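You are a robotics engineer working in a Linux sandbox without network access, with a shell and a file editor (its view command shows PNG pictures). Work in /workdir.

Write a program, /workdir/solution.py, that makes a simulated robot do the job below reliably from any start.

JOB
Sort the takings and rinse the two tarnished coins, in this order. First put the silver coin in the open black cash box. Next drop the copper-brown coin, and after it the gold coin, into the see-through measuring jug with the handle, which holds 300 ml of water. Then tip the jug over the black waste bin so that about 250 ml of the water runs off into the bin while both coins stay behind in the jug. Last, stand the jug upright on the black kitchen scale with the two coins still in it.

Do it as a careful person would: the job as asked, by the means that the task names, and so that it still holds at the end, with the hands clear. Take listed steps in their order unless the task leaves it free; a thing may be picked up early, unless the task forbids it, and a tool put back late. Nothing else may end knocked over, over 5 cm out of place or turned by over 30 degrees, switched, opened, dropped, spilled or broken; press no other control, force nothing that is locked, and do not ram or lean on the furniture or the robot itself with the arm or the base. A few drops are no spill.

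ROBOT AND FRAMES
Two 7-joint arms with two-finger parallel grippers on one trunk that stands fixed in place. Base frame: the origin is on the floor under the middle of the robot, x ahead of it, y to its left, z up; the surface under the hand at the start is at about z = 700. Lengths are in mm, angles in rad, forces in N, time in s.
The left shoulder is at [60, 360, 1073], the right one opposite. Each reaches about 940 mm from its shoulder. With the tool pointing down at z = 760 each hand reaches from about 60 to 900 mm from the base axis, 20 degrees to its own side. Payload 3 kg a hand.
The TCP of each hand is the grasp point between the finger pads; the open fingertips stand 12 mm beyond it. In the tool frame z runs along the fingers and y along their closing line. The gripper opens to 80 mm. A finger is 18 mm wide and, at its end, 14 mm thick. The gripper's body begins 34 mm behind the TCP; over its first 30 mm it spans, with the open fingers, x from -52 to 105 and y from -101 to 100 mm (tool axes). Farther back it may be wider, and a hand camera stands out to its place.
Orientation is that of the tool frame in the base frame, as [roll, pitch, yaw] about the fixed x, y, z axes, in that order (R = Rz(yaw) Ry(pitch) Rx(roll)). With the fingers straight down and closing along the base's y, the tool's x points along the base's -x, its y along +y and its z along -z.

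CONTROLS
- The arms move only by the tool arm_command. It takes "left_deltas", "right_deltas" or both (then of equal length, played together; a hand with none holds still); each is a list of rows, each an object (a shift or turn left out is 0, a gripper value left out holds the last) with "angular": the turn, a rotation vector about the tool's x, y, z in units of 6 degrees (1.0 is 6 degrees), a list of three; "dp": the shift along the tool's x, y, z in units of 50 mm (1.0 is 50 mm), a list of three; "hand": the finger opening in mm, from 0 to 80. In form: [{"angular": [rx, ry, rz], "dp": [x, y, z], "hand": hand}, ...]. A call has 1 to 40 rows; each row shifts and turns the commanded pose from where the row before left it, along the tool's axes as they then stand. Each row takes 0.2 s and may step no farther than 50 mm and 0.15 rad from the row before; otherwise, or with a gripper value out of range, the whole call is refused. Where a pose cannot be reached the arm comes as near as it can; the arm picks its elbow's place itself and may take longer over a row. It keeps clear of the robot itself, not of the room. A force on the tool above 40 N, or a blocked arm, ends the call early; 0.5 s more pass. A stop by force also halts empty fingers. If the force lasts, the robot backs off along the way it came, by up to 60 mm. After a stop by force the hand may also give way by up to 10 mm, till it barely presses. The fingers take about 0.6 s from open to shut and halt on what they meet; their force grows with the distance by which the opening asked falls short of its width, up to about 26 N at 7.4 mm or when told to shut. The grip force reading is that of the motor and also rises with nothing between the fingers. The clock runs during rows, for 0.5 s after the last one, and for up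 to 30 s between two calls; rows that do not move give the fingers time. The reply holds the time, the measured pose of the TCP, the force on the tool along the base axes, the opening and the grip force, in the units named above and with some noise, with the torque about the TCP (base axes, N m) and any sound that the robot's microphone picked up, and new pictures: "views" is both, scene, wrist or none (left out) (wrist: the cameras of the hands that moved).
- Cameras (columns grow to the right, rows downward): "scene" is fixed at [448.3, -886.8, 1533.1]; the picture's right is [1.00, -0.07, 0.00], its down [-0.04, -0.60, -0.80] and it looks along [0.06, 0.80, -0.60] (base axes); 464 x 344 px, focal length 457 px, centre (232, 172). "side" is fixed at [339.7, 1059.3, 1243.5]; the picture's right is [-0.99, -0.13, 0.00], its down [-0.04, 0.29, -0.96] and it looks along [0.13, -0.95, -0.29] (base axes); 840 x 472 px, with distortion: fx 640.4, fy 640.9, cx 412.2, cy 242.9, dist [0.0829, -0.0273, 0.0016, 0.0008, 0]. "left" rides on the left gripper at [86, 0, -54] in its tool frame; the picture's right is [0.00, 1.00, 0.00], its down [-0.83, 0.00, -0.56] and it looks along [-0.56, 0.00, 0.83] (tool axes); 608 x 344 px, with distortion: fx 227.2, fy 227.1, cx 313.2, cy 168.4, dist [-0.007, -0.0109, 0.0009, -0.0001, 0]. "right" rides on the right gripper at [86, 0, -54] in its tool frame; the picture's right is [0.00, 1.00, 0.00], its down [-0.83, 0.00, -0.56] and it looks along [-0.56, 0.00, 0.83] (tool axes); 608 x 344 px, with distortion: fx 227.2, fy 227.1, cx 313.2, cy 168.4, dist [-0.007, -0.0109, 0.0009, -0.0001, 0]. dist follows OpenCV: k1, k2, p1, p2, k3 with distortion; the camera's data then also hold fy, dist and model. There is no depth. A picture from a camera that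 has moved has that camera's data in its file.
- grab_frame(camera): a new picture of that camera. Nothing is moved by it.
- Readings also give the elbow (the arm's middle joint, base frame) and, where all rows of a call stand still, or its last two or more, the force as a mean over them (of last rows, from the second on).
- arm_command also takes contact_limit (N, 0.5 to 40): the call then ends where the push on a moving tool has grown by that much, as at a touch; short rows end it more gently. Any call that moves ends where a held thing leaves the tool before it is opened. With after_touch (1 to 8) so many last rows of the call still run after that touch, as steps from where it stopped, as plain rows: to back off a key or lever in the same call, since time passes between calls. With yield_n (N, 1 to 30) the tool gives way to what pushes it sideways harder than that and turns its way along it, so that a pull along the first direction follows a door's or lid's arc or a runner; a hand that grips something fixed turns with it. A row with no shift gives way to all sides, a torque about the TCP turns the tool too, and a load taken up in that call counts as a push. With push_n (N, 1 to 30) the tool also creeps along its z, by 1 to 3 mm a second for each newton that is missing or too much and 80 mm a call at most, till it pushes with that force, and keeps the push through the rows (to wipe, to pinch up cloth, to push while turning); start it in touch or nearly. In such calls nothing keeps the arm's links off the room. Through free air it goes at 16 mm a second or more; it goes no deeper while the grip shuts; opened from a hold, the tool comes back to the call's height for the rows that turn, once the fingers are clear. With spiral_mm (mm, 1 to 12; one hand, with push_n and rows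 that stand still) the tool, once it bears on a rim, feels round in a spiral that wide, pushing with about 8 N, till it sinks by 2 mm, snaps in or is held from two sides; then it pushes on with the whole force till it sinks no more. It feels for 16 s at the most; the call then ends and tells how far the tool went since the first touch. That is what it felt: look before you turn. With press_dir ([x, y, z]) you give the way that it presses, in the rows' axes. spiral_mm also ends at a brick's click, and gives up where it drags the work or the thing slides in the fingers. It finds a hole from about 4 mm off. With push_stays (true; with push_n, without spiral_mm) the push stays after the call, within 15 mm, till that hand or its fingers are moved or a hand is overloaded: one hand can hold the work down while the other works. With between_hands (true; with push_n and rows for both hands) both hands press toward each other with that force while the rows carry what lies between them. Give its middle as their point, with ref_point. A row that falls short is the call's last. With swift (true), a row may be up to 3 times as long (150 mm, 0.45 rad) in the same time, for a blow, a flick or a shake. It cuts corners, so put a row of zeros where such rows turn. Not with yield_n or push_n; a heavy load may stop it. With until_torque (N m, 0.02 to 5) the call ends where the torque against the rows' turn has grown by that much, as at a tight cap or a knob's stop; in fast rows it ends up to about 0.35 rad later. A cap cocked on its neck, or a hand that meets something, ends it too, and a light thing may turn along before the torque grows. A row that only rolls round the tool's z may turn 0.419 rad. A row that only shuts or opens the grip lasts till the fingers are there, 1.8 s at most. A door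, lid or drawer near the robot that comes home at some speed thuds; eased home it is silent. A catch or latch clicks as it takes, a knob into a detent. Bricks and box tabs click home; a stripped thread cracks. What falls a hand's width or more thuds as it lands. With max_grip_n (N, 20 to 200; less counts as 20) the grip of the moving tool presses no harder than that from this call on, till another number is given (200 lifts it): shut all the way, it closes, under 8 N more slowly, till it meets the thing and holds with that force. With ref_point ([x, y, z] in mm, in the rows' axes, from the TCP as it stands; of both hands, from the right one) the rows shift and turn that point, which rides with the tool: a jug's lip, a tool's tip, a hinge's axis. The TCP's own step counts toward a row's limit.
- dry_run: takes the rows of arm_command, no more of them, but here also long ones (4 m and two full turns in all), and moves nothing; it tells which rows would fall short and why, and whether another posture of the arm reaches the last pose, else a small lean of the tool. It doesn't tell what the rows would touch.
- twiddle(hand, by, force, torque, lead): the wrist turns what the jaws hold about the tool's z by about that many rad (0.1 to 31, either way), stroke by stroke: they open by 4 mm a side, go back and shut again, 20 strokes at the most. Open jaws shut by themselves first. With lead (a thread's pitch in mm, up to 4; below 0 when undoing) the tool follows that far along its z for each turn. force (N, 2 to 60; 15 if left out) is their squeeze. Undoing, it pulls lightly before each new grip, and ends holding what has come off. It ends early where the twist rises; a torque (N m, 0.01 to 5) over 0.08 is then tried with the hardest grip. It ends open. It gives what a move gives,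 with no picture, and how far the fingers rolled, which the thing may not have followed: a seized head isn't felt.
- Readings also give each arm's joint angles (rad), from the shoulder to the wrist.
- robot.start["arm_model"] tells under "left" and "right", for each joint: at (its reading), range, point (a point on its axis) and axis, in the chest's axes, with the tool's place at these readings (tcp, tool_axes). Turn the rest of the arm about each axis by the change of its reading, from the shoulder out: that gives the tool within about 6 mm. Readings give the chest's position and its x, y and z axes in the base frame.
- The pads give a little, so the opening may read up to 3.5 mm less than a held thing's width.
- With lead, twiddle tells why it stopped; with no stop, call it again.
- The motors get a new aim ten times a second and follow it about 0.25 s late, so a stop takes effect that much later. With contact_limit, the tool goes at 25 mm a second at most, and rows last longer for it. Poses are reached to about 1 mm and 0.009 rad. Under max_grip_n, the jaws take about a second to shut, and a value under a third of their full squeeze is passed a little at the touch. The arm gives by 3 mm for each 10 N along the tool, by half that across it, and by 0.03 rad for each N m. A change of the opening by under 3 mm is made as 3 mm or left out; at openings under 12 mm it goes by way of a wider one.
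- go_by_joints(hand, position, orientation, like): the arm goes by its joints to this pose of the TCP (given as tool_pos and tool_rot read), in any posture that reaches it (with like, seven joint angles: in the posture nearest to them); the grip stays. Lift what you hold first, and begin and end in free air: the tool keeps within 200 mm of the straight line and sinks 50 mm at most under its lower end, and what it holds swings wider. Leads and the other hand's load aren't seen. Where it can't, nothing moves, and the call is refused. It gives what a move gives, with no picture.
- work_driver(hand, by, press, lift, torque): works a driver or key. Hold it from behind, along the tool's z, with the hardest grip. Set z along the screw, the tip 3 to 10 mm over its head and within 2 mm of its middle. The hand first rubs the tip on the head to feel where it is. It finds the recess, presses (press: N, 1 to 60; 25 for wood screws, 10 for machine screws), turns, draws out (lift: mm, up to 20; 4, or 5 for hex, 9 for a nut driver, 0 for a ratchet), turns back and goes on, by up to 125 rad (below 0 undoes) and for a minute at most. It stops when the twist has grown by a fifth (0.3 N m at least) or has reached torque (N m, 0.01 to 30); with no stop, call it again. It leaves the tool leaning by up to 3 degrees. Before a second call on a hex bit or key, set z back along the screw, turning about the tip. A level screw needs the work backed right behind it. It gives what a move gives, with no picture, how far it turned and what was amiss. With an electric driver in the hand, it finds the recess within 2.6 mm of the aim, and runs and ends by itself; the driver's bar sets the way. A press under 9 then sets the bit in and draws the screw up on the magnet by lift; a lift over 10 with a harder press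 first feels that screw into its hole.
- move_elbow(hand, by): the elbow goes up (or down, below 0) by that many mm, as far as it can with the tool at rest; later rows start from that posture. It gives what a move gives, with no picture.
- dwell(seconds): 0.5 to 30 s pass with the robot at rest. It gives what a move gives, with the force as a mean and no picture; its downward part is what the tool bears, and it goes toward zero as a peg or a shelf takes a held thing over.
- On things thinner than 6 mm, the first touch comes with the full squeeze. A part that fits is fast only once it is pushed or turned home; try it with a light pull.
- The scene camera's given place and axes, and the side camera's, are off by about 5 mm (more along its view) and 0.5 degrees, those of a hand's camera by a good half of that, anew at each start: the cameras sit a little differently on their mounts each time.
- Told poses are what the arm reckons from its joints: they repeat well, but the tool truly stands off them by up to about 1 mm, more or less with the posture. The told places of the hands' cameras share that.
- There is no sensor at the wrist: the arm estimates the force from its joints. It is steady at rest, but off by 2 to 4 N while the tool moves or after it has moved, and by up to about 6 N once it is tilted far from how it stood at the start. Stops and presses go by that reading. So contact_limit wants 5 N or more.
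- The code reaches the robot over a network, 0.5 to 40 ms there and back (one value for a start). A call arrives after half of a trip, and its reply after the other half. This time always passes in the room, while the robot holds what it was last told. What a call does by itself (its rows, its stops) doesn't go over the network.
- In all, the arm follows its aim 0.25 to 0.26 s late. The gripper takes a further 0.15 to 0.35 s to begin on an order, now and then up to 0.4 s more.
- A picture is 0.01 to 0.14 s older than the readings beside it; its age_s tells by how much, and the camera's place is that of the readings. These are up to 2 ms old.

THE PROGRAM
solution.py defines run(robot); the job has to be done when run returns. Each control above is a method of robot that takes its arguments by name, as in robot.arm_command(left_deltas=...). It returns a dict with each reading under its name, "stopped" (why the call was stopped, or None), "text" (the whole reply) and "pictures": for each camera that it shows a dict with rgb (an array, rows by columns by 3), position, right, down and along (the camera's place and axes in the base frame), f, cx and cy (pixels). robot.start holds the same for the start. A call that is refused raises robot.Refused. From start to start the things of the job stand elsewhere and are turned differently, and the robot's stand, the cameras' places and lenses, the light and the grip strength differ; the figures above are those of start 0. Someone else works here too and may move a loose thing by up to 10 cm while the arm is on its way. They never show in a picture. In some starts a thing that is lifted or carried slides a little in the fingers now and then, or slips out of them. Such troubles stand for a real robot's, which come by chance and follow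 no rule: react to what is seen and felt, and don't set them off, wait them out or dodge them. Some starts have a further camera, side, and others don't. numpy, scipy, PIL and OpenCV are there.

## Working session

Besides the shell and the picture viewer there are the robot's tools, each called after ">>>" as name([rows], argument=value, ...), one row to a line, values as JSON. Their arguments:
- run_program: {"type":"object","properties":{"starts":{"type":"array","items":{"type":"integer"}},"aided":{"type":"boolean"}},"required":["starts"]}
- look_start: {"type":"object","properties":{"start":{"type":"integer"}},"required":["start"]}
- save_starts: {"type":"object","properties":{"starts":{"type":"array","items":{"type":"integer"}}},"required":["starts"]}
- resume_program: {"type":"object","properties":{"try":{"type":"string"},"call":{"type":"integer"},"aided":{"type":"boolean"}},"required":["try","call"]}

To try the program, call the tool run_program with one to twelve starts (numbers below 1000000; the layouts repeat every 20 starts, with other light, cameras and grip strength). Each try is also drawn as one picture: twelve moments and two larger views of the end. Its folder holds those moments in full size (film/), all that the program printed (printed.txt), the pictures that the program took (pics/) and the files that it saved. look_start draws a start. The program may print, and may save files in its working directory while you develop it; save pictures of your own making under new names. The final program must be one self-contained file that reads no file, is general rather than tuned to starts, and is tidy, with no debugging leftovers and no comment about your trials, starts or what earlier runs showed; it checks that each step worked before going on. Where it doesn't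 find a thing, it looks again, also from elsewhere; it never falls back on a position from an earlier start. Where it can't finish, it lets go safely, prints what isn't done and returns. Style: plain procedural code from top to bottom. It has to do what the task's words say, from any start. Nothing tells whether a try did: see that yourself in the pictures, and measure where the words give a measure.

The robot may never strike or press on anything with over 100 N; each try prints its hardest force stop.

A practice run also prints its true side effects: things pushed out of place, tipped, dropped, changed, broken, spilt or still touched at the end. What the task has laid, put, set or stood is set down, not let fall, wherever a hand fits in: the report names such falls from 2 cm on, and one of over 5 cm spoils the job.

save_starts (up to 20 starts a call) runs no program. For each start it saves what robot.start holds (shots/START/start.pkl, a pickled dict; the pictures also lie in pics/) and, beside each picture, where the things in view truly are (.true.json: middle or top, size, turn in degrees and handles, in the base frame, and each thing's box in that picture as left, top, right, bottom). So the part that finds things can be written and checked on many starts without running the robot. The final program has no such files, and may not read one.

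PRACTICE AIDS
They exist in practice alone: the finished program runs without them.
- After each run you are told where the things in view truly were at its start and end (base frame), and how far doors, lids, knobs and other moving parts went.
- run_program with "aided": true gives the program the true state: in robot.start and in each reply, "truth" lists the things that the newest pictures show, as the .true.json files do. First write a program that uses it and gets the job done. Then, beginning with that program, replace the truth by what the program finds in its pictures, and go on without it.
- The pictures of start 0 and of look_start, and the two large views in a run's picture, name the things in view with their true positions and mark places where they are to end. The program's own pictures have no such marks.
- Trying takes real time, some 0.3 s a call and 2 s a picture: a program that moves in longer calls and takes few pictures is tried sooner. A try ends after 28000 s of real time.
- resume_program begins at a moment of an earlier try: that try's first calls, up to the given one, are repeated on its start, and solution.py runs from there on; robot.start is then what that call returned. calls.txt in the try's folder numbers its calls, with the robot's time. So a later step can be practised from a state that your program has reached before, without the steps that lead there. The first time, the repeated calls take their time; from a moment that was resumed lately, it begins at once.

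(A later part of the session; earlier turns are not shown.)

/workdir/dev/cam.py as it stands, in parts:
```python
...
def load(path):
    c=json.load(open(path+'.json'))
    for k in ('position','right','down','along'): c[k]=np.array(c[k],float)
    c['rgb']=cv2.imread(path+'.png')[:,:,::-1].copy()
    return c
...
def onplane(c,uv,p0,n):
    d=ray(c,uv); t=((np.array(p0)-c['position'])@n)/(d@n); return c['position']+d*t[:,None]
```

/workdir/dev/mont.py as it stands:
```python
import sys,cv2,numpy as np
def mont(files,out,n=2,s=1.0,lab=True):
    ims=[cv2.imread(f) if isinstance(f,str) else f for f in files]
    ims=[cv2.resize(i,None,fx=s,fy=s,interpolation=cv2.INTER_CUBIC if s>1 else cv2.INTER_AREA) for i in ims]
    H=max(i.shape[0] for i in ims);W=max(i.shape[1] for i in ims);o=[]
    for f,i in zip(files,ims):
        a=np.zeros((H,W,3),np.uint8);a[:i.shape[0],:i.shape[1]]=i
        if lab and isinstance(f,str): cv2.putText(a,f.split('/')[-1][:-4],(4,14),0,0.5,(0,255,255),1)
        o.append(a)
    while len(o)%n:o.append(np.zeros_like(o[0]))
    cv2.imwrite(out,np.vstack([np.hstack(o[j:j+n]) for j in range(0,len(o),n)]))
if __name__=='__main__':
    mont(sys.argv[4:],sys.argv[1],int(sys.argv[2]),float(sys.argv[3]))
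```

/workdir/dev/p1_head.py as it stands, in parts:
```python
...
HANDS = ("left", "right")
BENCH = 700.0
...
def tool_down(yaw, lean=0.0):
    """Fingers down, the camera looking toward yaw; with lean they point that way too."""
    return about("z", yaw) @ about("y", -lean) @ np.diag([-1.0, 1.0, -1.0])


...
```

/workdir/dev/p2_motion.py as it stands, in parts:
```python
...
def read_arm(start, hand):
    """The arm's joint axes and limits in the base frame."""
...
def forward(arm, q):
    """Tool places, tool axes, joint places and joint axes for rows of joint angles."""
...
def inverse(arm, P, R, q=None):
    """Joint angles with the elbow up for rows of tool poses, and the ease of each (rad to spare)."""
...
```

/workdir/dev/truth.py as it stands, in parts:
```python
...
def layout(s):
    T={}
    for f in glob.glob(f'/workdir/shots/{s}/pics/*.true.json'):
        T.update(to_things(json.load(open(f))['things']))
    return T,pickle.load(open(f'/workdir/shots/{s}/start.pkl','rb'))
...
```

```bash
cd /workdir/dev; cat p4_plan.py
```

```text
# ---------------------------------------------------------------- planning

# How far above the place of release a coin is brought before it is lowered.
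HOVER = {"box": 56.0, "jug": 110.0}


def toward_shoulder(w, hand, place):
    return heading(bearing(w["arm"][hand]["shoulder"] - place))


def merits(w, hand, paths, balls, ignore, wanted_gap=25.0):
    return merit(*rate_paths(w, hand, paths, balls, ignore)[1:], wanted_gap)


def best_of(options, values):
    return values.max(), options[np.argmax(values)]


def pinch_pose(place, yaw, lean):
    """The fingertips on the bench at both sides of a coin, which lies by their lowest edge if they lean."""
    slant = abs(lean)
    ahead = 12 * np.sin(slant) - 9 * np.cos(slant) + np.interp(slant, [0, 0.1, 0.17, 0.35], [9, 4.5, 2, 0.3])
    depth = 12 * np.cos(slant) + 9 * np.sin(slant)
    return at_height(place, BENCH + depth) - np.sign(lean) * ahead * heading(yaw), tool_down(yaw, lean)


def release_pose(w, vessel, spot, yaw, lean):
    """The tool with a coin just over the cash box's floor, the hand clear of its rim, or in the mouth of the jug."""
    place = w["things"][vessel]
    pose = pinch_pose(place + about("z", place[2]) @ [*spot, 0], yaw, lean)
    return raised(pose, 12 if vessel == "box" else JUG_HEIGHT - 24)


def plan_release(w, hand, name, vessel):
    """Where and how to let go of a coin: (merit, (spot, yaw, lean))."""
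    along = w["things"][vessel][2]
    if vessel == "box":
        spots = [(x, y) for x in (0, -35, 35, -70, 70) for y in (0, -16, -32)]
        options = [(spot, along + yaw, 0) for spot in spots for yaw in turns(12)]
        costs = [np.hypot(*spot) / 400 + 0.1 * abs(np.cos(yaw - along)) for spot, yaw, _ in options]
    else:
        aside = 10 if name == "gold" else -10
        options = [(aside * heading(yaw - along)[:2], yaw, lean) for yaw in turns(24) for lean in (0, 0.2, -0.2)]
        costs = [abs(lean) for _, _, lean in options]
    poses = [release_pose(w, vessel, *option) for option in options]
    paths = [[raised(pose, HOVER[vessel]), raised(pose, 30), pose] for pose in poses]
    costs += np.array([moved_by(w["things"][name], at_height(p, 0)) / 1500 for p, _ in poses])
    ignore = ("tray",) if vessel == "box" else ("jug",)
    return best_of(options, merits(w, hand, paths, hand_balls(34), ignore) - costs + min(costs))


def plan_pinch(w, name, vessel):
    """The hand, yaw and lean with the most room for taking a coin to its vessel."""
    leans = (0, 0.1, -0.1, 0.17, -0.17, 0.26, -0.26, 0.38, -0.38, 0.55, -0.55, 0.75, -0.75)
    options = [(yaw, lean) for yaw in turns(48) for lean in leans]
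    poses = [pinch_pose(w["things"][name], *option) for option in options]
    paths = [[backed_off(pose, back) for back in (130, 80, 35, 0)] for pose in poses]
    costs = [1.6 * abs(lean) for _, lean in options]
    plans = []
    for hand in HANDS:
        _, ease, gap = rate_paths(w, hand, paths, hand_balls(COIN_OPENING), (name,))
        value, (yaw, lean) = best_of(options, merit(ease, gap, 18.0) - costs - 9 * ((gap < 0) | (ease < -0.1)))
        plans.append((value + 0.5 * plan_release(w, hand, name, vessel)[0], hand, yaw, lean))
    if max(plans)[0] < -9:
        raise Failed(f"no hand can get at the {name} coin")
    return max(plans)[1:]


def holding(grip, base, turn):
    """The tool's pose that puts the jug's base and axes there; a grip is the tool's pose in the jug's frame."""
    return base + turn @ grip[0], turn @ grip[1]


def pour_frame(w, hand, way, tilt):
    """The jug's base and axes at a tilt: its foot above the bin's rim, its lip over the bin once water can run."""
    yaw, short = way
    turn = about("z", yaw) @ about("y", -tilt)
    short *= 1 + 3.0 * max(0.0, 1 - tilt / np.radians(50))
    height = BENCH + BIN_HEIGHT + 29 + max(0.0, -(turn @ ([-50, 0, 0] - JUG_LIP))[2])
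    lip = at_height(w["things"]["bin"], height) + short * toward_shoulder(w, hand, w["things"]["bin"])
    return lip + 10 * heading(yaw) - turn @ JUG_LIP, turn


def plan_pour(w, hand, grip):
    """How to tip the jug over the bin: (merit, (the handle's yaw, the stream's way short of the middle))."""
    options = [(yaw, short) for yaw in turns(24) for short in (0, 20, 40, 55, 68, 80)]
    tilts = np.radians([0, 25, 50, 60, 70, 80])
    paths = [[holding(grip, *pour_frame(w, hand, way, tilt)) for tilt in tilts] for way in options]
    costs = [(short / 100) ** 2 for _, short in options]
    return best_of(options, merits(w, hand, paths, hand_balls(50, grip), ("jug",), 20.0) - costs)


def standing_merits(w, hand, grip, stands):
    """The merit of taking or leaving the jug at each (base, yaw)."""
    poses = [holding(grip, base, about("z", yaw)) for base, yaw in stands]
    paths = [[raised(pose, 70), pose, backed_off(pose, 70)] for pose in poses]
    return merits(w, hand, paths, hand_balls(JUG_OPENING), ("jug",))


def plan_weighing(w, hand, grip):
    """How to stand the jug on the scale: (merit, (base, yaw))."""
    pan = at_height(w["things"]["scale"], BENCH + SCALE_HEIGHT)
    stands = [(pan + short * toward_shoulder(w, hand, pan), yaw) for yaw in turns(36) for short in (0, 8, 16)]
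    costs = [(np.linalg.norm(base - pan) / 30) ** 2 for base, _ in stands]
    return best_of(stands, standing_merits(w, hand, grip, stands) - costs)


def plan_grips(w, to_pour):
    """Each way to hold the jug, one finger inside the rim and one outside the handle, with its merit for the rest."""
    plans = []
    for hand in HANDS:
        for lean in (0, 0.09, 0.17, 0.24):
            for side in (1, -1):
                grip = JUG_GRIP, about("y", lean) @ tool_down(side * np.pi / 2)
                value = plan_weighing(w, hand, grip)[0]
                if to_pour:
                    value = max(value, -REGRIP_COST) + plan_pour(w, hand, grip)[0]
                plans.append((value - 1.5 * lean, hand, grip))
    return sorted(plans, key=lambda plan: -plan[0])


def plan_restand(w, held, wanted):
    """How to stand the jug back on the bench so that another grip can take it: (merit, (base, yaw))."""
    stands = [(thing_frame(w, "jug")[0], w["things"]["jug"][2] + yaw) for yaw in turns(36)]
    costs = [0.05 * abs(wrap(yaw - w["things"]["jug"][2])) for _, yaw in stands]
    return best_of(stands, standing_merits(w, *held, stands) + standing_merits(w, *wanted, stands) - costs)
```

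```bash
cd /workdir/dev; cat p5_job.py
```

```text
# ---------------------------------------------------------------- the coins

def holds_coin(w, hand, name):
    return -6.0 < opening(w, hand) - COIN_WIDTH[name] < 0.4


def pick_up_coin(w, name, vessel):
    """Pinch the coin by its edge and lift it; the hand that has it, or None if it is to be tried afresh."""
    hand, yaw, lean = plan_pinch(w, name, vessel)
    park(w, other_hand(hand))
    set_opening(w, hand, COIN_OPENING)
    pose = pinch_pose(w["things"][name], yaw, lean)
    if not travel(w, hand, backed_off(pose, 130)):
        return None
    if check_place(w, "jug") > 12 and np.linalg.norm(w["things"]["jug"][:2] - pose[0][:2]) < 260:
        return None
    for back, leeway in ((130, 12), (28, 6)):
        if not reach(w, hand, [backed_off(pose, back)], step=25) or check_place(w, name, [hand]) > leeway:
            move(w, hand, [backed_off(pose, 130)], step=25)
            return None
        pose = pinch_pose(w["things"][name], yaw, lean)
    reach(w, hand, [backed_off(pose, 7)], step=8, within=0.7)
    if touch_down(w, hand, raised(pose, -7)) and tool_pose(w, hand)[0][2] < pose[0][2] + 1.5:
        set_opening(w, hand, 0)
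        if holds_coin(w, hand, name):
            move(w, hand, [backed_off(pose, 12)], step=4)
        if holds_coin(w, hand, name):
            w["coin"] = hand, name, pose
            move(w, hand, [backed_off(pose, 45)], step=15)
            return hand
        set_opening(w, hand, COIN_OPENING)
    move(w, hand, [backed_off(pose, 130)], step=25)
    return None


def fall_risk(w, vessel):
    """A cost for ways on which a coin that slipped would fall far, off the bench or into the wrong vessel."""
    traps = [(w["things"][trap][:2], radius) for trap, radius in (("jug", 105), ("bin", 150)) if trap != vessel]

    def risk(points):
        by_edge = [max(0, 60 - inside_bench(w, p)) for p in points]
        over = [np.mean(np.linalg.norm(points[:, :2] - middle, axis=1) < radius) for middle, radius in traps]
        return np.mean(by_edge) / 150 + 1.5 * sum(over) + np.mean(points[:, 2] - BENCH) / 800
    return risk


def before_box(w, path):
    """How many poses of a path come before the cash box's tray."""
    origin, axes = thing_frame(w, "box")
    near = [solid_distance("box", (at_height(p, BENCH + 20) - origin) @ axes) < 25 for p, _ in path]
    return max(near.index(True), 1)


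def deliver_coin(w, hand, name, vessel):
    """Lay the held coin in the cash box or drop it into the jug; False if it left the fingers before."""
    for _ in range(TRIES):
        if not holds_coin(w, hand, name):
            return False
        way = plan_release(w, hand, name, vessel)[1]
        hover = raised(release_pose(w, vessel, *way), HOVER[vessel])
        path = route(w, hand, hover, hand_balls(25), (name, "tray"), BENCH + 80, fall_risk(w, vessel))
        if path is None:
            raise Failed(f"there is no clear way to the {vessel}")
        halt = before_box(w, path) if vessel == "box" else len(path)
        arrived = reach(w, hand, path[:halt], step=30, within=5)
        if not arrived or check_place(w, vessel) > 14:
            continue
        pose = release_pose(w, vessel, *way)
        arrived = holds_coin(w, hand, name) and move(w, hand, [*path[halt:], raised(pose, 28)], step=25)
        arrived = arrived and move(w, hand, [pose], step=5, contact_limit=10)
        if not holds_coin(w, hand, name):
            return False
        if arrived:
            set_opening(w, hand, COIN_WIDTH[name] + 11)
            call(w, "dwell", seconds=0.5)
        move(w, hand, [(at_height(tool_pose(w, hand)[0], pose[0][2] + 110), tool_pose(w, hand)[1])], step=20)
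        if arrived:
            return True
    raise Failed(f"the {name} coin could not be brought to the {vessel}")


def move_coin(w, name, vessel):
    for _ in range(3 * TRIES):
        hand = pick_up_coin(w, name, vessel)
        if hand is None:
            continue
        released = deliver_coin(w, hand, name, vessel)
        w["coin"] = None
        if coin_arrived(w, hand, name, vessel, released):
            w["coins"].remove(name)
            del w["things"][name]
            return
    raise Failed(f"the {name} coin could not be picked up")


# ---------------------------------------------------------------- the jug

def jug_frame(w):
    """The base and axes of the jug in the hand."""
    hand, (p, R) = w["held"]
    tcp, axes = tool_pose(w, hand)
    return tcp - axes @ R.T @ p, axes @ R.T


def jug_has_slid(w):
    return np.linalg.norm(w["held"][1][0] - JUG_GRIP) > 7.5


def take_jug(w, hand, grip):
    """Grip the jug where it stands and lift it; False if it is to be tried afresh."""
    park(w, other_hand(hand))
    set_opening(w, hand, JUG_OPENING)
    pose = holding(grip, *thing_frame(w, "jug"))
    if not travel(w, hand, backed_off(pose, 130)):
        return False
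    for back, leeway in ((130, 15), (62, 8)):
        if not reach(w, hand, [backed_off(pose, back)], step=25) or check_place(w, "jug", [hand]) > leeway:
            return False
        pose = holding(grip, *thing_frame(w, "jug"))
    reach(w, hand, [backed_off(pose, 58)], step=10, within=1.0)
    if move(w, hand, [pose], step=5, contact_limit=8) and pose_error(w, hand, pose) < 5:
        set_opening(w, hand, 0)
        if abs(opening(w, hand) - JUG_GRIP_WIDTH) < 6:
            w["held"] = hand, grip
            if move(w, hand, [raised(pose, 12)], step=3):
                move(w, hand, [raised(pose, 45)], step=10)
            return check_grip(w)
        set_opening(w, hand, JUG_OPENING)
    move(w, hand, [backed_off(pose, 130)], step=15)
    return False


def carry_jug(w, base, yaw):
    """Bring the held jug upright to a place in the air, high over the bench if the way is long."""
    hand, grip = w["held"]
    lowest = BENCH + JUG_GRIP[2] + 100 if np.linalg.norm((jug_frame(w)[0] - base)[:2]) > 30 else 0.0
    path = route(w, hand, holding(grip, base, about("z", yaw)), hand_balls(50, grip), ("jug",), lowest)
    if path is None:
        raise Failed("there is no clear way for the jug")
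    arrived = reach(w, hand, path, step=25, turn=0.09, within=4)
    if not check_grip(w):
        raise Failed("the jug slipped out of the fingers")
    return arrived


def stand_jug(w, base, yaw):
    """Lower the jug from above this place till it stands, let go and draw the fingers out."""
    hand, grip = w["held"]
    pose = holding(grip, base, about("z", yaw))
    reach(w, hand, [raised(pose, 18)], step=12, turn=0.05)
    stands = touch_down(w, hand, raised(pose, -12)) and tool_pose(w, hand)[0][2] < pose[0][2] + 15
    if not stands and opening(w, hand) > 2:
        move(w, hand, [raised(pose, 45)], step=12)
        check_grip(w)
        return False
    if stands:
        width = opening(w, hand)
        set_opening(w, hand, width + 6)
        set_opening(w, hand, min(width + 28, JUG_OPENING) if width > 30 else 22)
    w["held"], w["things"]["jug"] = None, at_height(base, yaw)
    pose = tool_pose(w, hand)
    move(w, hand, [backed_off(pose, 62), raised(backed_off(pose, 70), 60)], step=12)
    return True


def restand_jug(w, wanted):
    """Stand the held jug back on the bench: as it hangs, or turned to suit another grip wanted next."""
    base, yaw = plan_restand(w, w["held"], wanted)[1]
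    for _ in range(TRIES):
        if (carry_jug(w, base + 45 * UP, yaw) and stand_jug(w, base, yaw)) or not w["held"]:
            return
    raise Failed("the jug could not be stood back on the bench")


def get_jug(w, to_pour):
    """End with the jug in a grip that suits what is left to do, by way of another grip if need be."""
    for _ in range(2 * TRIES):
        plans = plan_grips(w, to_pour)
        if w["held"]:
            restand_jug(w, plans[0][1:])
        stand = [(thing_frame(w, "jug")[0], w["things"]["jug"][2])]
        taking = np.array([standing_merits(w, hand, grip, stand)[0] for _, hand, grip in plans])
        totals = taking + [value for value, _, _ in plans]
        if totals.max() < plans[0][0] + taking.max() - 2 * REGRIP_COST:
            take_jug(w, *plans[np.argmax(taking)][1:])
        elif take_jug(w, *plans[np.argmax(totals)][1:]):
            return
    raise Failed("the jug could not be picked up")


def jug_tilt(w):
    return np.arcsin(jug_frame(w)[1][2, 0])


def tip_jug(w, way, tilt, turn):
    """Turn the jug about its lip to this tilt."""
    hand, grip = w["held"]
    tilts = np.linspace(jug_tilt(w), tilt, 12)[1:]
    return reach(w, hand, [holding(grip, *pour_frame(w, hand, way, t)) for t in tilts], step=20, turn=turn, within=1.0)


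def bring_over_bin(w):
    """End with the jug well seated in the fingers and tipped over the bin, short of pouring; the way it is tipped."""
    for spare in reversed(range(TRIES + 1)):
        if not w["held"] or spare > 2 and jug_has_slid(w):
            get_jug(w, to_pour=True)
        if spare > 2 and jug_has_slid(w):
            continue
        hand = w["held"][0]
        way, cameras = plan_pour(w, *w["held"])[1], ("scene", other_hand(hand))
        if not carry_jug(w, pour_frame(w, hand, way, 0.0)[0], way[0]) or spare > 2 and jug_has_slid(w):
            continue
        if check_place(w, "bin", cameras) == 0:
            if tip_jug(w, way, np.radians(46), 0.06) and check_place(w, "bin", cameras) == 0:
                return way
            if check_grip(w):
                tip_jug(w, way, 0.0, 0.07)
    raise Failed("the jug could not be brought over the bin")


def pour_off(w):
    way = bring_over_bin(w)
    final = np.radians(np.interp(WATER_ML - POUR_ML, KEPT_ML, KEPT_TILT))
    for tilt in (np.radians(62), np.radians(72), final, final):
        if not check_grip(w):
            raise Failed("the jug slipped out of the fingers")
        if jug_tilt(w) < tilt - 0.012:
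            tip_jug(w, way, tilt, 0.015)
    call(w, "dwell", seconds=4)
    poured = WATER_ML - np.interp(-np.degrees(jug_tilt(w)), -np.array(KEPT_TILT), KEPT_ML)
    tip_jug(w, way, np.radians(50), 0.05)
    tip_jug(w, way, 0.0, 0.08)
    if poured < POUR_ML - 25:
        raise Failed(f"only about {poured:.0f} ml ran off")


def weigh_jug(w):
    for _ in range(TRIES):
        if not w["held"] or plan_weighing(w, *w["held"])[0] < -2 * REGRIP_COST:
            get_jug(w, to_pour=False)
        hand = w["held"][0]
        base, yaw = plan_weighing(w, *w["held"])[1]
        pan = w["things"]["scale"].copy()
        if not carry_jug(w, base + 60 * UP, yaw):
            continue
        if check_place(w, "scale") < 15 and stand_jug(w, base + at_height(w["things"]["scale"] - pan, 0), yaw):
            check_place(w, "jug", [hand])
            if np.linalg.norm(w["things"]["jug"][:2] - w["things"]["scale"][:2]) < 30:
                return
    raise Failed("the jug could not be stood on the middle of the scale")


# ---------------------------------------------------------------- the job

def let_go_safely(w):
    """Set what is held down where it was taken."""
    if w["held"]:
        restand_jug(w, w["held"])
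    if w["coin"] and holds_coin(w, *w["coin"][:2]):
        hand, name, pose = w["coin"]
        if not (travel(w, hand, backed_off(pose, 130)) and reach(w, hand, [backed_off(pose, 12)], step=20)):
            raise Failed(f"the {name} coin could not be laid back")
        touch_down(w, hand, raised(pose, -7))
        set_opening(w, hand, COIN_OPENING)
        move(w, hand, [backed_off(pose, 130)], step=25)
    w["coin"] = None


def run(robot):
    w = {"robot": robot, "now": dict(robot.start), "arm": {hand: read_arm(robot.start, hand) for hand in HANDS},
         "pad_errors": {hand: [] for hand in HANDS}, "scene_error": (np.zeros(3), np.eye(3)),
         "things": {}, "coins": list(COIN_WIDTH), "held": None, "coin": None}
    steps = [("the silver coin into the cash box", move_coin, ("silver", "box")),
             ("the copper coin into the jug", move_coin, ("copper", "jug")),
             ("the gold coin into the jug", move_coin, ("gold", "jug")),
             ("pouring the water off", pour_off, ()),
             ("the jug onto the scale", weigh_jug, ())]
    for _ in range(TRIES):
        try:
            let_go_safely(w)
            survey(w)
            while steps:
                _, step, arguments = steps[0]
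                step(w, *arguments)
                print("Done:", steps.pop(0)[0])
            break
        except (Failed, robot.Refused) as reason:
            print(f"Held up: {reason}.")
    if steps:
        print("Not done:", "; ".join(name for name, _, _ in steps))
    try:
        let_go_safely(w)
        for hand in sorted(HANDS, key=lambda hand: -pose_error(w, hand, w["arm"][hand]["rest"])):
            park(w, hand)
    except (Failed, robot.Refused) as reason:
        print(f"The hands are not clear: {reason}.")
```

```bash
cd /workdir/dev; cat t7.py; cat hook_log.py; cat hook_sight.py; cat sumr.py; cat lm.py; cat truth.py; ls ../runs ../shots | head -60
```

```text
from t2 import *
for s in map(int,sys.argv[1:]):
    w=mk(s); t=time.time(); o=''
    for n,v in (('silver','box'),('copper','jug'),('gold','jug')):
        h,yaw,lean=plan_pinch(w,n,v); r=plan_release(w,h,n,v)
        pose=pinch_pose(w['things'][n],yaw,lean)
        _,e,g=rate_paths(w,h,[[backed_off(pose, back) for back in (130, 80, 35, 0)]],hand_balls(42),(n,))
        o+=f' {n[0]} {h[0]} l{lean} e{e[0]:.2f} g{g[0]:.0f} rel{r[0]:.2f} |'
        del w['things'][n]
    plans=plan_grips(w,True); stand=[(thing_frame(w,'jug')[0],w['things']['jug'][2])]
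    taking=np.array([standing_merits(w,h,g,stand)[0] for _,h,g in plans]); tot=taking+[v for v,_,_ in plans]; k=np.argmax(tot)
    o+=f' best {plans[0][0]:.2f}{plans[0][1][0]} direct {tot[k]:.2f}{plans[k][1][0]} take{taking[k]:.2f} pour{plan_pour(w,*plans[k][1:])[0]:.2f} weigh{plan_weighing(w,*plans[k][1:])[0]:.2f} regrip {tot.max() < plans[0][0] + taking.max() - 2 * REGRIP_COST}'
    print(s,o,round(time.time()-t,1))


# ======================= DEV LOGGING
import pickle
DEV = {'truth': {}, 'raw': {}, 'log': [], 'txt': open('trace.txt', 'w'), 'n': 0}
def T(*a):
    print(*a, file=DEV['txt'], flush=True)
def note_truth(reply, w):
    tr = reply.get('truth')
    if not tr: return
    tr = tr['things'] if isinstance(tr, dict) else tr
    for t in tr:
        n = t['name']; yaw = np.radians(t.get('yaw', 0)); k = None
        if n == 'coin':
            k = {21: 'silver', 26: 'copper', 23: 'gold'}[int(round(max(t['size'][:2])))]; v = np.array([*t['centre'][:2], 0.])
        elif n == 'measuring jug':
            k = 'jug'; v = np.array([t['centre'][0] - 14.2 * np.cos(yaw), t['centre'][1] - 14.2 * np.sin(yaw), yaw])
        elif n == 'waste bin': k = 'bin'; v = np.array([*t['centre'][:2], 0.])
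        elif n == 'cash box': k = 'box'; v = np.array([*t['centre'][:2], yaw])
        elif n == 'kitchen scale pan': k = 'scale'; v = np.array([*t['top'][:2], yaw])
        if k:
            old = DEV['truth'].get(k)
            if old is not None and np.linalg.norm(old[:2] - v[:2]) > 2.5:
                T('   TRUTH', k, 'moved', np.round(old[:2]), '->', np.round(v[:2]), t.get('centre'), t.get('yaw'), t.get('tilt'))
            DEV['truth'][k] = v; DEV['raw'][k] = dict(t, when=w['now']['time_s'])
_call = call
def call(w, control, **arguments):
    reply = _call(w, control, **arguments)
    note_truth(reply, w); DEV['n'] += 1
    if control != 'grab_frame':
        import inspect
        who = '<'.join(f.function for f in inspect.stack(0)[1:5])
        h = arguments.get('hand') or next((k[:-7] for k in arguments if k.endswith('_deltas')), None)
        n = w['now']
        if h: T(DEV['n'], n['time_s'], who, h, len(arguments.get(h + '_deltas', [])), n[h + '_tool_pos'], n[h + '_tool_rot'], 'F', n[h + '_ft_force'], 'w', n[h + '_grip_width'], 'q', np.round(n[h + '_joint angles'], 2).tolist(), reply['stopped'] or '', [l for l in reply['text'].split('\n') if 'sound' in l.lower()] or '')
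    return reply
def log_look(w, tag, hand, name, pictures, result=None):
    pics = {c: dict(p, rgb=cv2.imencode('.png', p['rgb'])[1]) for c, p in pictures.items()}
    now = {k: v for k, v in w['now'].items() if k not in ('pictures', 'text', 'truth')}
    state = {k: v for k, v in w.items() if k not in ('robot', 'now')}
    with open('looks.pkl', 'ab') as f:
        pickle.dump(dict(tag=tag, hand=hand, name=name, pictures=pics, now=now, state=state, truth=DEV['truth'], raw=DEV['raw'], result=result), f)


# ======================= DEV SIGHT HOOKS
import inspect
def take_views(w, cameras):
    pics = {c: call(w, 'grab_frame', camera=c)['pictures'][c] for c in cameras}
    fr = inspect.stack(0)[1].frame
    log_look(w, fr.f_code.co_name, fr.f_locals.get('hand') or inspect.stack(0)[2].frame.f_locals.get('hand'), fr.f_locals.get('name'), pics)
    return [make_view(w, c, p) for c, p in pics.items()]
def err(w, n):
    t = DEV['truth'].get(n)
    if t is None or n not in w['things']: return n + '?'
    p = w['things'][n]; e = np.linalg.norm(p[:2] - t[:2]); y = 0 if n in COIN_WIDTH or n == 'bin' else np.degrees(wrap(p[2] - t[2]))
    return '%s e%.1f y%.0f%s' % (n, e, y, ' BAD' if e > 15 or abs(y) > 10 else '')
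_find_all, _check_place, _check_grip, _coin_arrived = find_all, check_place, check_grip, coin_arrived
def find_all(w, views):
    r = _find_all(w, views); T('  SURVEY missing', r, [err(w, n) for n in w['things']], {n: np.round(p, 2).tolist() for n, p in w['things'].items()}); return r
def check_place(w, name, *a):
    r = _check_place(w, name, *a); T('  check', name, round(r, 1), err(w, name), '' if name in COIN_WIDTH else np.round(w['last'], 2)); return r
def check_grip(w):
    r = _check_grip(w); t = DEV['raw'].get('jug')
    if r:
        base, axes = jug_frame(w)
        T('  grip', np.round(w['held'][1][0] - JUG_GRIP, 1), 'centre', np.round(base + axes @ [14.2, 0, 72.5]), 'yaw %.0f tilt %.1f' % (np.degrees(bearing(axes[:, 0])), np.degrees(np.arccos(min(1, axes[2, 2])))), 'true', t and (t['centre'], t['yaw'], t['tilt']))
    else: T('  grip LOST')
    return r
def coin_arrived(w, hand, name, vessel, released):
    n0 = DEV['n']; r = _coin_arrived(w, hand, name, vessel, released); t = DEV['raw'].get(name)
    T('  arrived', name, 'released', released, '->', r, 'calls', DEV['n'] - n0, t and t['centre'], '' if r else err(w, name)); return r
import sys,re,glob
for d in sorted(glob.glob(f'/workdir/runs/{sys.argv[1]}_*'),key=lambda d:int(d.split('start')[1])):
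    print('==',d.split('/')[-1], [l.strip()[:90] for l in open(d+'/printed.txt') if not l.startswith('Done')][-3:])
    held=False
    for l in open(d+'/trace.txt'):
        l=l.strip()
        if 'left the tool' in l or ('stopped' in l and 'touch_down' not in l) or 'sound' in l.lower(): print('   ',l[:120],'|',l[l.rfind('] ')+1:][:110])
        elif l.startswith('check') and float(l.split()[2])>5: print('   ',l)
        elif l.startswith('arrived') and 'False' in l: print('   ',l)
        elif l.startswith('grip: exp'):
            v=[float(x) for x in re.findall(r'-?\d+\.?\d*',l)]
            if sum((a-b)**2 for a,b in zip(v[:3],v[5:8]))**.5>8: print('   ',l)
# montage of the looks of a run: lm.py run out scale cols [tags] [cams]
from lk import *
from mont import mont
run,out,sc,n=sys.argv[1:5]; tags=sys.argv[5].split(',') if len(sys.argv)>5 else None; cams=sys.argv[6] if len(sys.argv)>6 else 'all'
ims=[]
for i,L in enumerate(looks(run)):
    key=f"{L['tag']}:{L['name']}"
    if tags and not any(t in key or t==str(i) for t in tags): continue
    for c,p in pics(L).items():
        if cams=='own' and c!=L['hand']: continue
        im=p['rgb'][:,:,::-1].copy(); cv2.putText(im,f"{i} {key} {c}",(4,14),0,0.5,(0,255,255),1); ims.append(im)
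mont(ims,out,int(n),float(sc))
import json,glob,pickle,numpy as np
def to_things(lst):
    T={}
    for t in lst:
        n=t['name']; yaw=np.radians(t.get('yaw',0))
        if n=='coin':
            k={21:'silver',26:'copper',23:'gold'}[int(round(max(t['size'][:2])))]
            T[k]=np.array([*t['centre'][:2],0.])
        elif n=='measuring jug':
            T['jug']=np.array([t['centre'][0]-14.2*np.cos(yaw),t['centre'][1]-14.2*np.sin(yaw),yaw])
        elif n=='waste bin': T['bin']=np.array([*t['centre'][:2],0.])
        elif n=='cash box': T['box']=np.array([*t['centre'][:2],yaw])
        elif n=='kitchen scale pan': T['scale']=np.array([*t['top'][:2],yaw])
    return T
def layout(s):
    T={}
    for f in glob.glob(f'/workdir/shots/{s}/pics/*.true.json'):
        T.update(to_things(json.load(open(f))['things']))
    return T,pickle.load(open(f'/workdir/shots/{s}/start.pkl','rb'))
if __name__=='__main__':
    for s in range(20):
        T,st=layout(s)
        print(s,' '.join(f"{k}({v[0]:.0f},{v[1]:.0f}"+(f",{np.degrees(v[2]):.0f})" if k in('jug','box','scale') else ')') for k,v in sorted(T.items())), list(st['pictures']), st['chest position'])
../runs:
002_start0
003_start0
004_start0
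005_start0
006_start1
006_start14
006_start16
006_start20
006_start6
006_start8
007_start0
008_start0
009_start1
009_start10
009_start13
009_start2
009_start3
009_start4
010_start22
010_start25
010_start26
010_start27
010_start29
010_start31
010_start32
010_start36

../shots:
0
1
10
11
12
13
14
15
16
17
18
19
2
3
4
5
6
7
8
9
```

```bash
cd /workdir/dev; cat t2.py; python3 truth.py; cat ../runs/010_start22/printed.txt; ls ../runs/010_start22
```

```text
import sys,time; sys.path.insert(0,'/workdir/dev')
from truth import *
exec(''.join(open('/workdir/dev/'+f).read() for f in ('p1_head.py','p2_motion.py','p3_sight.py','p4_plan.py','p5_job.py')))
def mk(s):
    T,st=layout(s)
    w={'robot':None,'now':dict(st),'arm':{h:read_arm(st,h) for h in HANDS},'things':T,'coins':list(COIN_WIDTH)}
    for h in HANDS:
        side=np.sign(w['arm'][h]['shoulder'][1])
        q,e=inverse(w['arm'][h],np.array([[400.0, side * 520, BENCH + 560]]), tool_down(-side * 0.9, 0.1)[None])
        w['now'][h+'_joint angles']=q[0]
    return w
if __name__=='__main__':
  for s in map(int,sys.argv[1:]):
    w=mk(s); t=time.time(); o=''
    for n,v in (('silver','box'),('copper','jug'),('gold','jug')):
        m,h,yaw,lean=plan_pinch(w,n,v); r=plan_release(w,h,v,lean)
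        pose=pinch_pose(w['things'][n],yaw,lean)
        _,e,g=rate_paths(w,h,[[backed_off(pose, back) for back in (130, 80, 35, 0)]],hand_balls(42),(n,))
        o+=f' {n} {m:.2f} {h[0]} y{np.degrees(yaw):.0f} l{lean} e{e[0]:.2f} g{g[0]:.0f} rel{r[0]:.2f} |'
        del w['things'][n]
    print(s,o,round(time.time()-t,1))
0 bin(510,350) box(773,-312,-177) copper(405,-250) gold(405,150) jug(529,-61,130) scale(778,80,-90) silver(390,-129) ['scene', 'right', 'left', 'side'] [0.2, 0.0, 1072.9]
1 bin(820,311) box(540,-311,-35) copper(322,-39) gold(605,244) jug(512,-20,48) scale(819,-69,-135) silver(401,26) ['scene', 'right', 'left', 'side'] [0.0, -0.1, 1073.1]
2 bin(891,382) box(595,-269,144) copper(420,54) gold(656,313) jug(549,45,-35) scale(890,1,-135) silver(449,88) ['scene', 'right', 'left', 'side'] [0.0, -0.0, 1073.3]
3 bin(856,417) box(570,-250,-46) copper(392,81) gold(640,350) jug(584,105,46) scale(854,37,-135) silver(461,153) ['scene', 'right', 'left', 'side'] [0.1, -0.1, 1072.7]
4 bin(856,417) box(603,-239,-23) copper(334,40) gold(640,350) jug(570,97,134) scale(854,37,-135) silver(447,167) ['scene', 'right', 'left', 'side'] [-0.0, 0.0, 1073.0]
5 bin(820,311) box(520,-336,149) copper(338,-25) gold(605,244) jug(529,28,-51) scale(819,-69,-135) silver(394,26) ['scene', 'right', 'left', 'side'] [0.1, 0.1, 1072.9]
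6 bin(560,300) box(803,-319,9) copper(455,-300) gold(455,100) jug(547,-114,-66) scale(828,30,-90) silver(447,-190) ['scene', 'right', 'left', 'side'] [-0.0, -0.2, 1073.1]
7 bin(820,311) box(566,-332,135) copper(324,-52) gold(605,244) jug(514,-6,-9) scale(819,-69,-135) silver(378,18) ['scene', 'right', 'left', 'side'] [0.1, 0.1, 1073.1]
8 bin(510,350) box(661,-253,180) copper(405,-250) gold(405,150) jug(524,-62,65) scale(778,80,-90) silver(394,-138) ['scene', 'right', 'left', 'side'] [0.0, 0.0, 1072.8]
9 bin(820,311) box(566,-318,-53) copper(305,-76) gold(594,239) jug(480,-28,15) scale(819,-69,-135) silver(378,18) ['scene', 'right', 'left', 'side'] [0.1, -0.0, 1073.0]
10 bin(510,350) box(730,-303,31) copper(411,-187) gold(405,150) jug(520,-51,-90) scale(778,80,-90) silver(410,-107) ['scene', 'right', 'left', 'side'] [-0.1, 0.1, 1073.0]
11 bin(820,311) box(547,-349,131) copper(369,1) gold(605,244) jug(544,21,-135) scale(819,-69,-135) silver(453,79) ['scene', 'right', 'left', 'side'] [0.2, -0.0, 1072.8]
12 bin(856,417) box(549,-204,-131) copper(416,124) gold(640,350) jug(552,118,-51) scale(854,37,-135) silver(448,152) ['scene', 'right', 'left', 'side'] [0.1, 0.2, 1073.0]
13 bin(560,300) box(815,-368,-169) copper(464,-286) gold(467,92) jug(578,-187,-93) scale(828,30,-90) silver(455,-220) ['scene', 'right', 'left', 'side'] [0.0, -0.1, 1072.9]
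14 bin(560,300) box(766,-344,-161) copper(472,-271) gold(455,100) jug(591,-110,-172) scale(828,30,-90) silver(466,-195) ['scene', 'right', 'left', 'side'] [-0.1, 0.1, 1072.8]
15 bin(856,346) box(525,-236,139) copper(357,-4) gold(640,279) jug(569,18,117) scale(854,-34,-135) silver(380,35) ['scene', 'right', 'left', 'side'] [0.1, -0.0, 1072.9]
16 bin(891,311) box(624,-302,-36) copper(392,-39) gold(675,244) jug(602,18,-44) scale(890,-69,-135) silver(466,49) ['scene', 'right', 'left', 'side'] [-0.0, -0.0, 1073.0]
17 bin(891,382) box(541,-168,-54) copper(416,36) gold(675,315) jug(602,88,61) scale(890,1,-135) silver(515,161) ['scene', 'right', 'left', 'side'] [-0.1, -0.3, 1073.1]
18 bin(510,350) box(672,-305,-17) copper(392,-188) gold(405,150) jug(520,-51,-90) scale(778,80,-90) silver(398,-128) ['scene', 'right', 'left', 'side'] [0.0, 0.1, 1072.9]
19 bin(856,417) box(539,-209,-43) copper(357,67) gold(631,332) jug(564,98,83) scale(854,37,-135) silver(414,124) ['scene', 'right', 'left', 'side'] [-0.1, -0.2, 1073.1]
Done: finding the things
Done: the silver coin into the cash box
Done: the copper coin into the jug
Done: the gold coin into the jug
Done: pouring the water off
Done: the jug onto the scale
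calls.txt
film
film.png
looks.pkl
pics
printed.txt
solution.py
trace.txt
```

```bash
cd /workdir/dev; cat > t8.py <<'E'
from t2 import *
T,st=layout(2)
for pos,yaw,lean in (((400,520,560),0.9,0.1),((530,420,570),1.25,0.35),((530,520,570),1.25,0.35),((560,540,570),1.25,0.35),((500,500,620),1.25,0.35),((600,560,600),1.35,0.35),((520,560,600),1.35,0.35)):
    for h in HANDS:
        arm=read_arm(st,h); side=np.sign(arm['shoulder'][1])
        P=np.array([[pos[0],side*pos[1],BENCH+pos[2]]],float); R=tool_down(-side*yaw,lean)[None]
        q,e=inverse(arm,P,R); pts=forward(arm,q)[2][0]
        print(pos,h,'ease %.2f'%e[0],'elbow',np.round(pts[3]),'wrist',np.round(pts[5]))
E
python3 t8.py; ls ../shots/2/pics; grep -n "stopped\|blocked\|force" ../runs/009_start2/trace.txt | head -5 | cut -c1-300
```

```text
(400, 520, 560) left ease 0.89 elbow [ -29.  313. 1384.] wrist [ 310.  495. 1464.]
(400, 520, 560) right ease 0.89 elbow [ -29. -313. 1384.] wrist [ 310. -495. 1464.]
(530, 420, 570) left ease 1.13 elbow [  50.  357. 1400.] wrist [ 423.  462. 1464.]
(530, 420, 570) right ease 1.13 elbow [  50. -357. 1400.] wrist [ 423. -462. 1464.]
(530, 520, 570) left ease 1.26 elbow [  85.  373. 1399.] wrist [ 429.  548. 1469.]
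(530, 520, 570) right ease 1.26 elbow [  85. -373. 1399.] wrist [ 429. -548. 1469.]
(560, 540, 570) left ease 1.17 elbow [ 117.  390. 1393.] wrist [ 459.  568. 1469.]
(560, 540, 570) right ease 1.17 elbow [ 117. -390. 1393.] wrist [ 459. -568. 1469.]
(500, 500, 620) left ease 1.25 elbow [  63.  362. 1400.] wrist [ 397.  531. 1518.]
(500, 500, 620) right ease 1.25 elbow [  63. -362. 1400.] wrist [ 397. -531. 1518.]
(600, 560, 600) left ease 0.82 elbow [ 176.  421. 1373.] wrist [ 504.  594. 1501.]
(600, 560, 600) right ease 0.82 elbow [ 176. -421. 1373.] wrist [ 504. -594. 1501.]
(520, 560, 600) left ease 1.12 elbow [ 106.  389. 1395.] wrist [ 427.  588. 1503.]
(520, 560, 600) right ease 1.12 elbow [ 106. -389. 1395.] wrist [ 428. -588. 1503.]
000_left.json
000_left.png
000_left.true.json
000_right.json
000_right.png
000_right.true.json
000_scene.json
000_scene.png
000_scene.true.json
000_side.json
000_side.png
000_side.true.json
18:27 34.9 move<touch_down<pick_up_coin<move_coin right 11 [451.6, 88.0, 714.7] [3.14, 0.382, 2.877] F [-0.7, -1.1, 0.7] w 42.1 q [0.79, 0.78, 0.06, 1.96, -1.06, 0.44, 2.08] stopped in row 7 (right hand): the force on the tool changed by as much as was asked; the commanded pose now lies on the row's
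25:31 46.3 move<reach<deliver_coin<move_coin right 33 [586.9, -260.5, 880.0] [3.14, 0.38, 0.316] F [-0.2, -0.9, -0.3] w 0.0 q [-0.86, 1.02, 1.28, 1.88, -0.91, 1.5, -2.66] stopped in row 31 (right hand): the held thing left the tool; the commanded pose is now the measured one 
35:44 59.5 move<touch_down<pick_up_coin<move_coin right 11 [584.9, -246.6, 718.7] [3.14, 0.0, -3.01] F [1.3, -1.2, 0.1] w 41.9 q [-0.4, 0.79, 0.52, 2.12, -0.89, 0.47, 0.69] stopped in row 3 (right hand): the force on the tool changed by as much as was asked; the commanded pose now lies on the row's 
47:58 70.0 move<touch_down<pick_up_coin<move_coin right 11 [584.8, -246.5, 718.6] [3.136, 0.0, -3.009] F [-2.0, -0.6, 0.2] w 41.9 q [-0.4, 0.79, 0.52, 2.12, -0.89, 0.46, 0.68] stopped in row 4 (right hand): the force on the tool changed by as much as was asked; the commanded pose now lies on the row
59:72 80.5 move<touch_down<pick_up_coin<move_coin right 11 [585.8, -246.3, 718.3] [3.136, 0.002, -3.007] F [1.2, -0.2, -0.3] w 41.9 q [-0.39, 0.78, 0.51, 2.12, -0.88, 0.46, 0.68] stopped in row 3 (right hand): the force on the tool changed by as much as was asked; the commanded pose now lies on the 
```

```bash
cd /workdir/dev; python3 -c "
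from mont import mont
import cv2
ims=[cv2.imread('/workdir/shots/%d/pics/000_%s.png'%(s,c)) for s in (2,17) for c in ('scene','side')]
mont(ims,'/tmp/m.png',2,0.8)"
```

```text
(no output)
```

View /tmp/m.png

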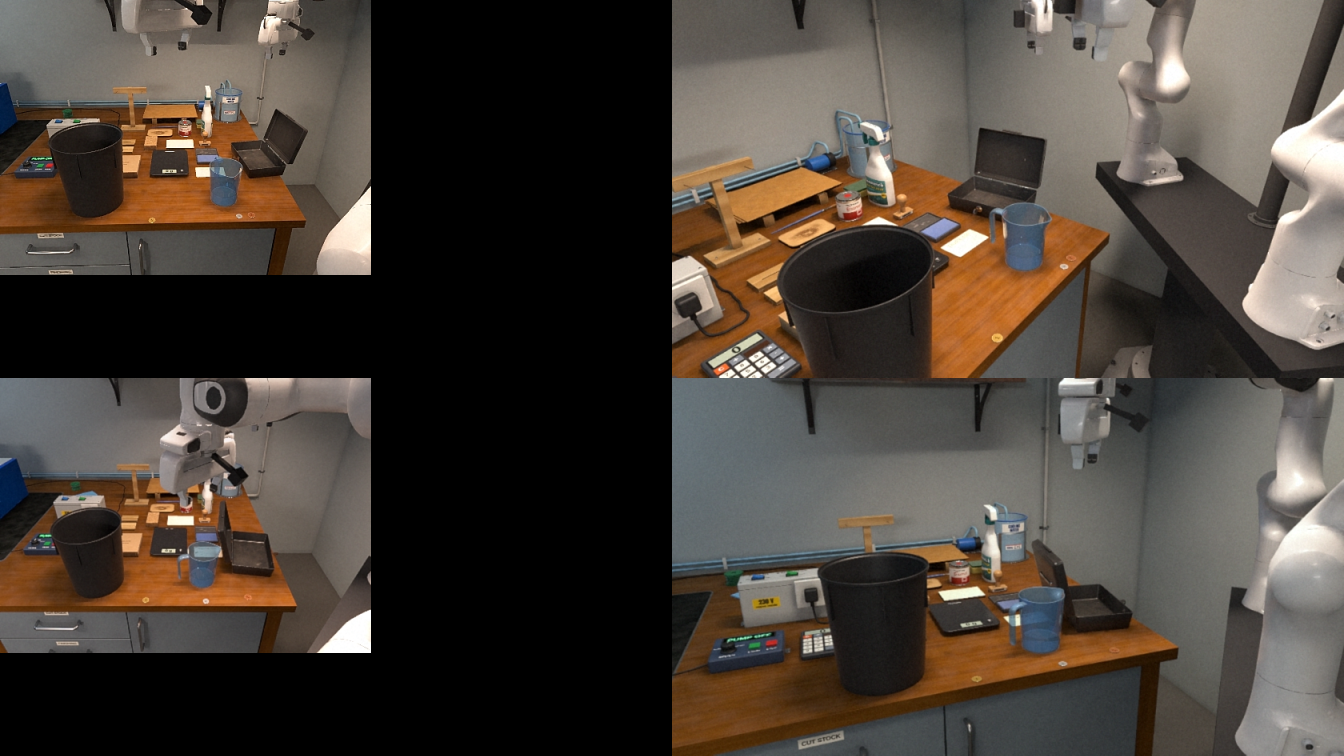

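```bash
cd /workdir/dev; cat cam.py | head -40; python3 -c "
import json
for s in (2,17,0):
  for c in ('scene','side'):
    t=json.load(open('/workdir/shots/%d/pics/000_%s.true.json'%(s,c)))
    print(s,c,[k for k in t], [(x['name'],x.get('centre') or x.get('top')) for x in t['things']][:40] if s==2 else '')
"
```

```text
import numpy as np, cv2, json
def load(path):
    c=json.load(open(path+'.json'))
    for k in ('position','right','down','along'): c[k]=np.array(c[k],float)
    c['rgb']=cv2.imread(path+'.png')[:,:,::-1].copy()
    return c
def proj(c,P):
    d=np.asarray(P,float)-c['position']
    z=d@c['along']; x=d@c['right']/z; y=d@c['down']/z
    if 'dist' in c:
        k1,k2,p1,p2,k3=c['dist']; r2=x*x+y*y; k=1+k1*r2+k2*r2*r2+k3*r2**3
        x,y=x*k+2*p1*x*y+p2*(r2+2*x*x), y*k+p1*(r2+2*y*y)+2*p2*x*y
    return np.stack([c['cx']+c['f']*x,c['cy']+c.get('fy',c['f'])*y],-1)
def ray(c,uv):
    K=np.array([[c['f'],0,c['cx']],[0,c.get('fy',c['f']),c['cy']],[0,0,1]])
    n=cv2.undistortPoints(np.array(uv,float).reshape(-1,1,2),K,np.array(c.get('dist',[0]*5),float)).reshape(-1,2)
    return n[:,:1]*c['right']+n[:,1:]*c['down']+c['along']
def onplane(c,uv,p0,n):
    d=ray(c,uv); t=((np.array(p0)-c['position'])@n)/(d@n); return c['position']+d*t[:,None]
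2 scene ['time_s', 'things'] [('coin', [449.0, 88.0, 701.0]), ('cash box', [595.0, -269.0, 726.0]), ('coin', [420.0, 54.0, 701.0]), ('measuring jug', [561.0, 37.0, 772.0]), ('coin', [656.0, 313.0, 701.0]), ('waste bin', [891.0, 382.0, 835.0]), ('kitchen scale pan', [890.0, 1.0, 718.0])]
2 side ['time_s', 'things'] [('coin', [449.0, 88.0, 701.0]), ('cash box', [595.0, -269.0, 726.0]), ('coin', [420.0, 54.0, 701.0]), ('measuring jug', [561.0, 37.0, 772.0]), ('coin', [656.0, 313.0, 701.0]), ('waste bin', [891.0, 382.0, 835.0]), ('kitchen scale pan', [890.0, 1.0, 718.0])]
17 scene ['time_s', 'things'] 
17 side ['time_s', 'things'] 
0 scene ['time_s', 'things'] 
0 side ['time_s', 'things'] 
```

View /workdir/shots/17/pics/000_side.png

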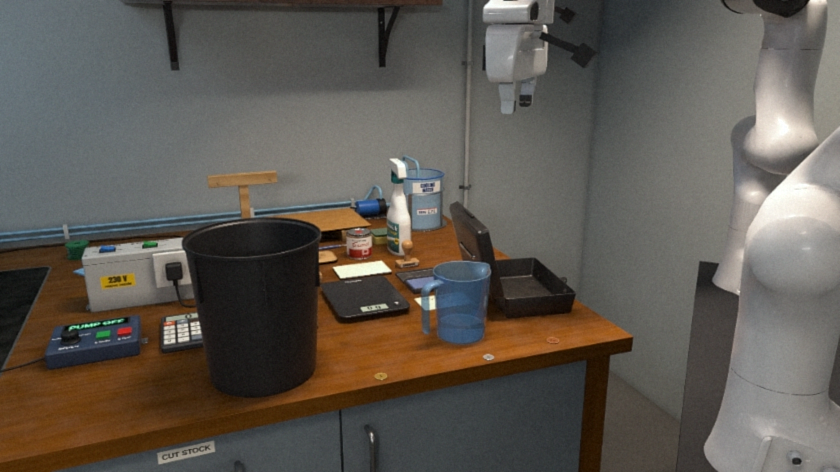

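```bash
cd /workdir/dev; python3 -c "
from cam import *
c=load('/workdir/shots/17/pics/000_side')
n2=np.array([1,-1,0])/2**.5; n1=np.array([-1,-1,0])/2**.5
B=onplane(c,[(130,243),(632,338),(300,400)],[0,0,700],np.array([0,0,1.]))
print(np.round(B),np.round(B@n2),np.round(B@n1))
wall=B[0]@n2+15
for d in (wall,wall+60):
  S=onplane(c,[(175,69),(382,66),(165,5),(590,200)],n2*d,n2); print(d,np.round(S),np.round(S@n1))
  for k in (150,250):
    S=onplane(c,[(440,3)],n2*(d-k),n2); print('  front',k,np.round(S),np.round(S@n1))
"
```

```text
[[1750. -104.  700.]
 [ 268.  -63.  700.]
 [ 768.  436.  700.]] [1311.  234.  235.] [-1163.  -145.  -851.]
1326.0722138928018 [[ 1629.  -246.  1212.]
 [ 1178.  -697.  1214.]
 [ 1633.  -242.  1386.]
 [  568. -1308.   685.]] [-978. -340. -984.  523.]
  front 150 [[ 972. -691. 1402.]] [-199.]
  front 250 [[ 931. -591. 1397.]] [-241.]
1386.0722138928018 [[ 1671.  -289.  1209.]
 [ 1207.  -754.  1212.]
 [ 1675.  -285.  1388.]
 [  579. -1381.   667.]] [-977. -320. -983.  567.]
  front 150 [[ 997. -751. 1405.]] [-174.]
  front 250 [[ 956. -651. 1400.]] [-216.]
```

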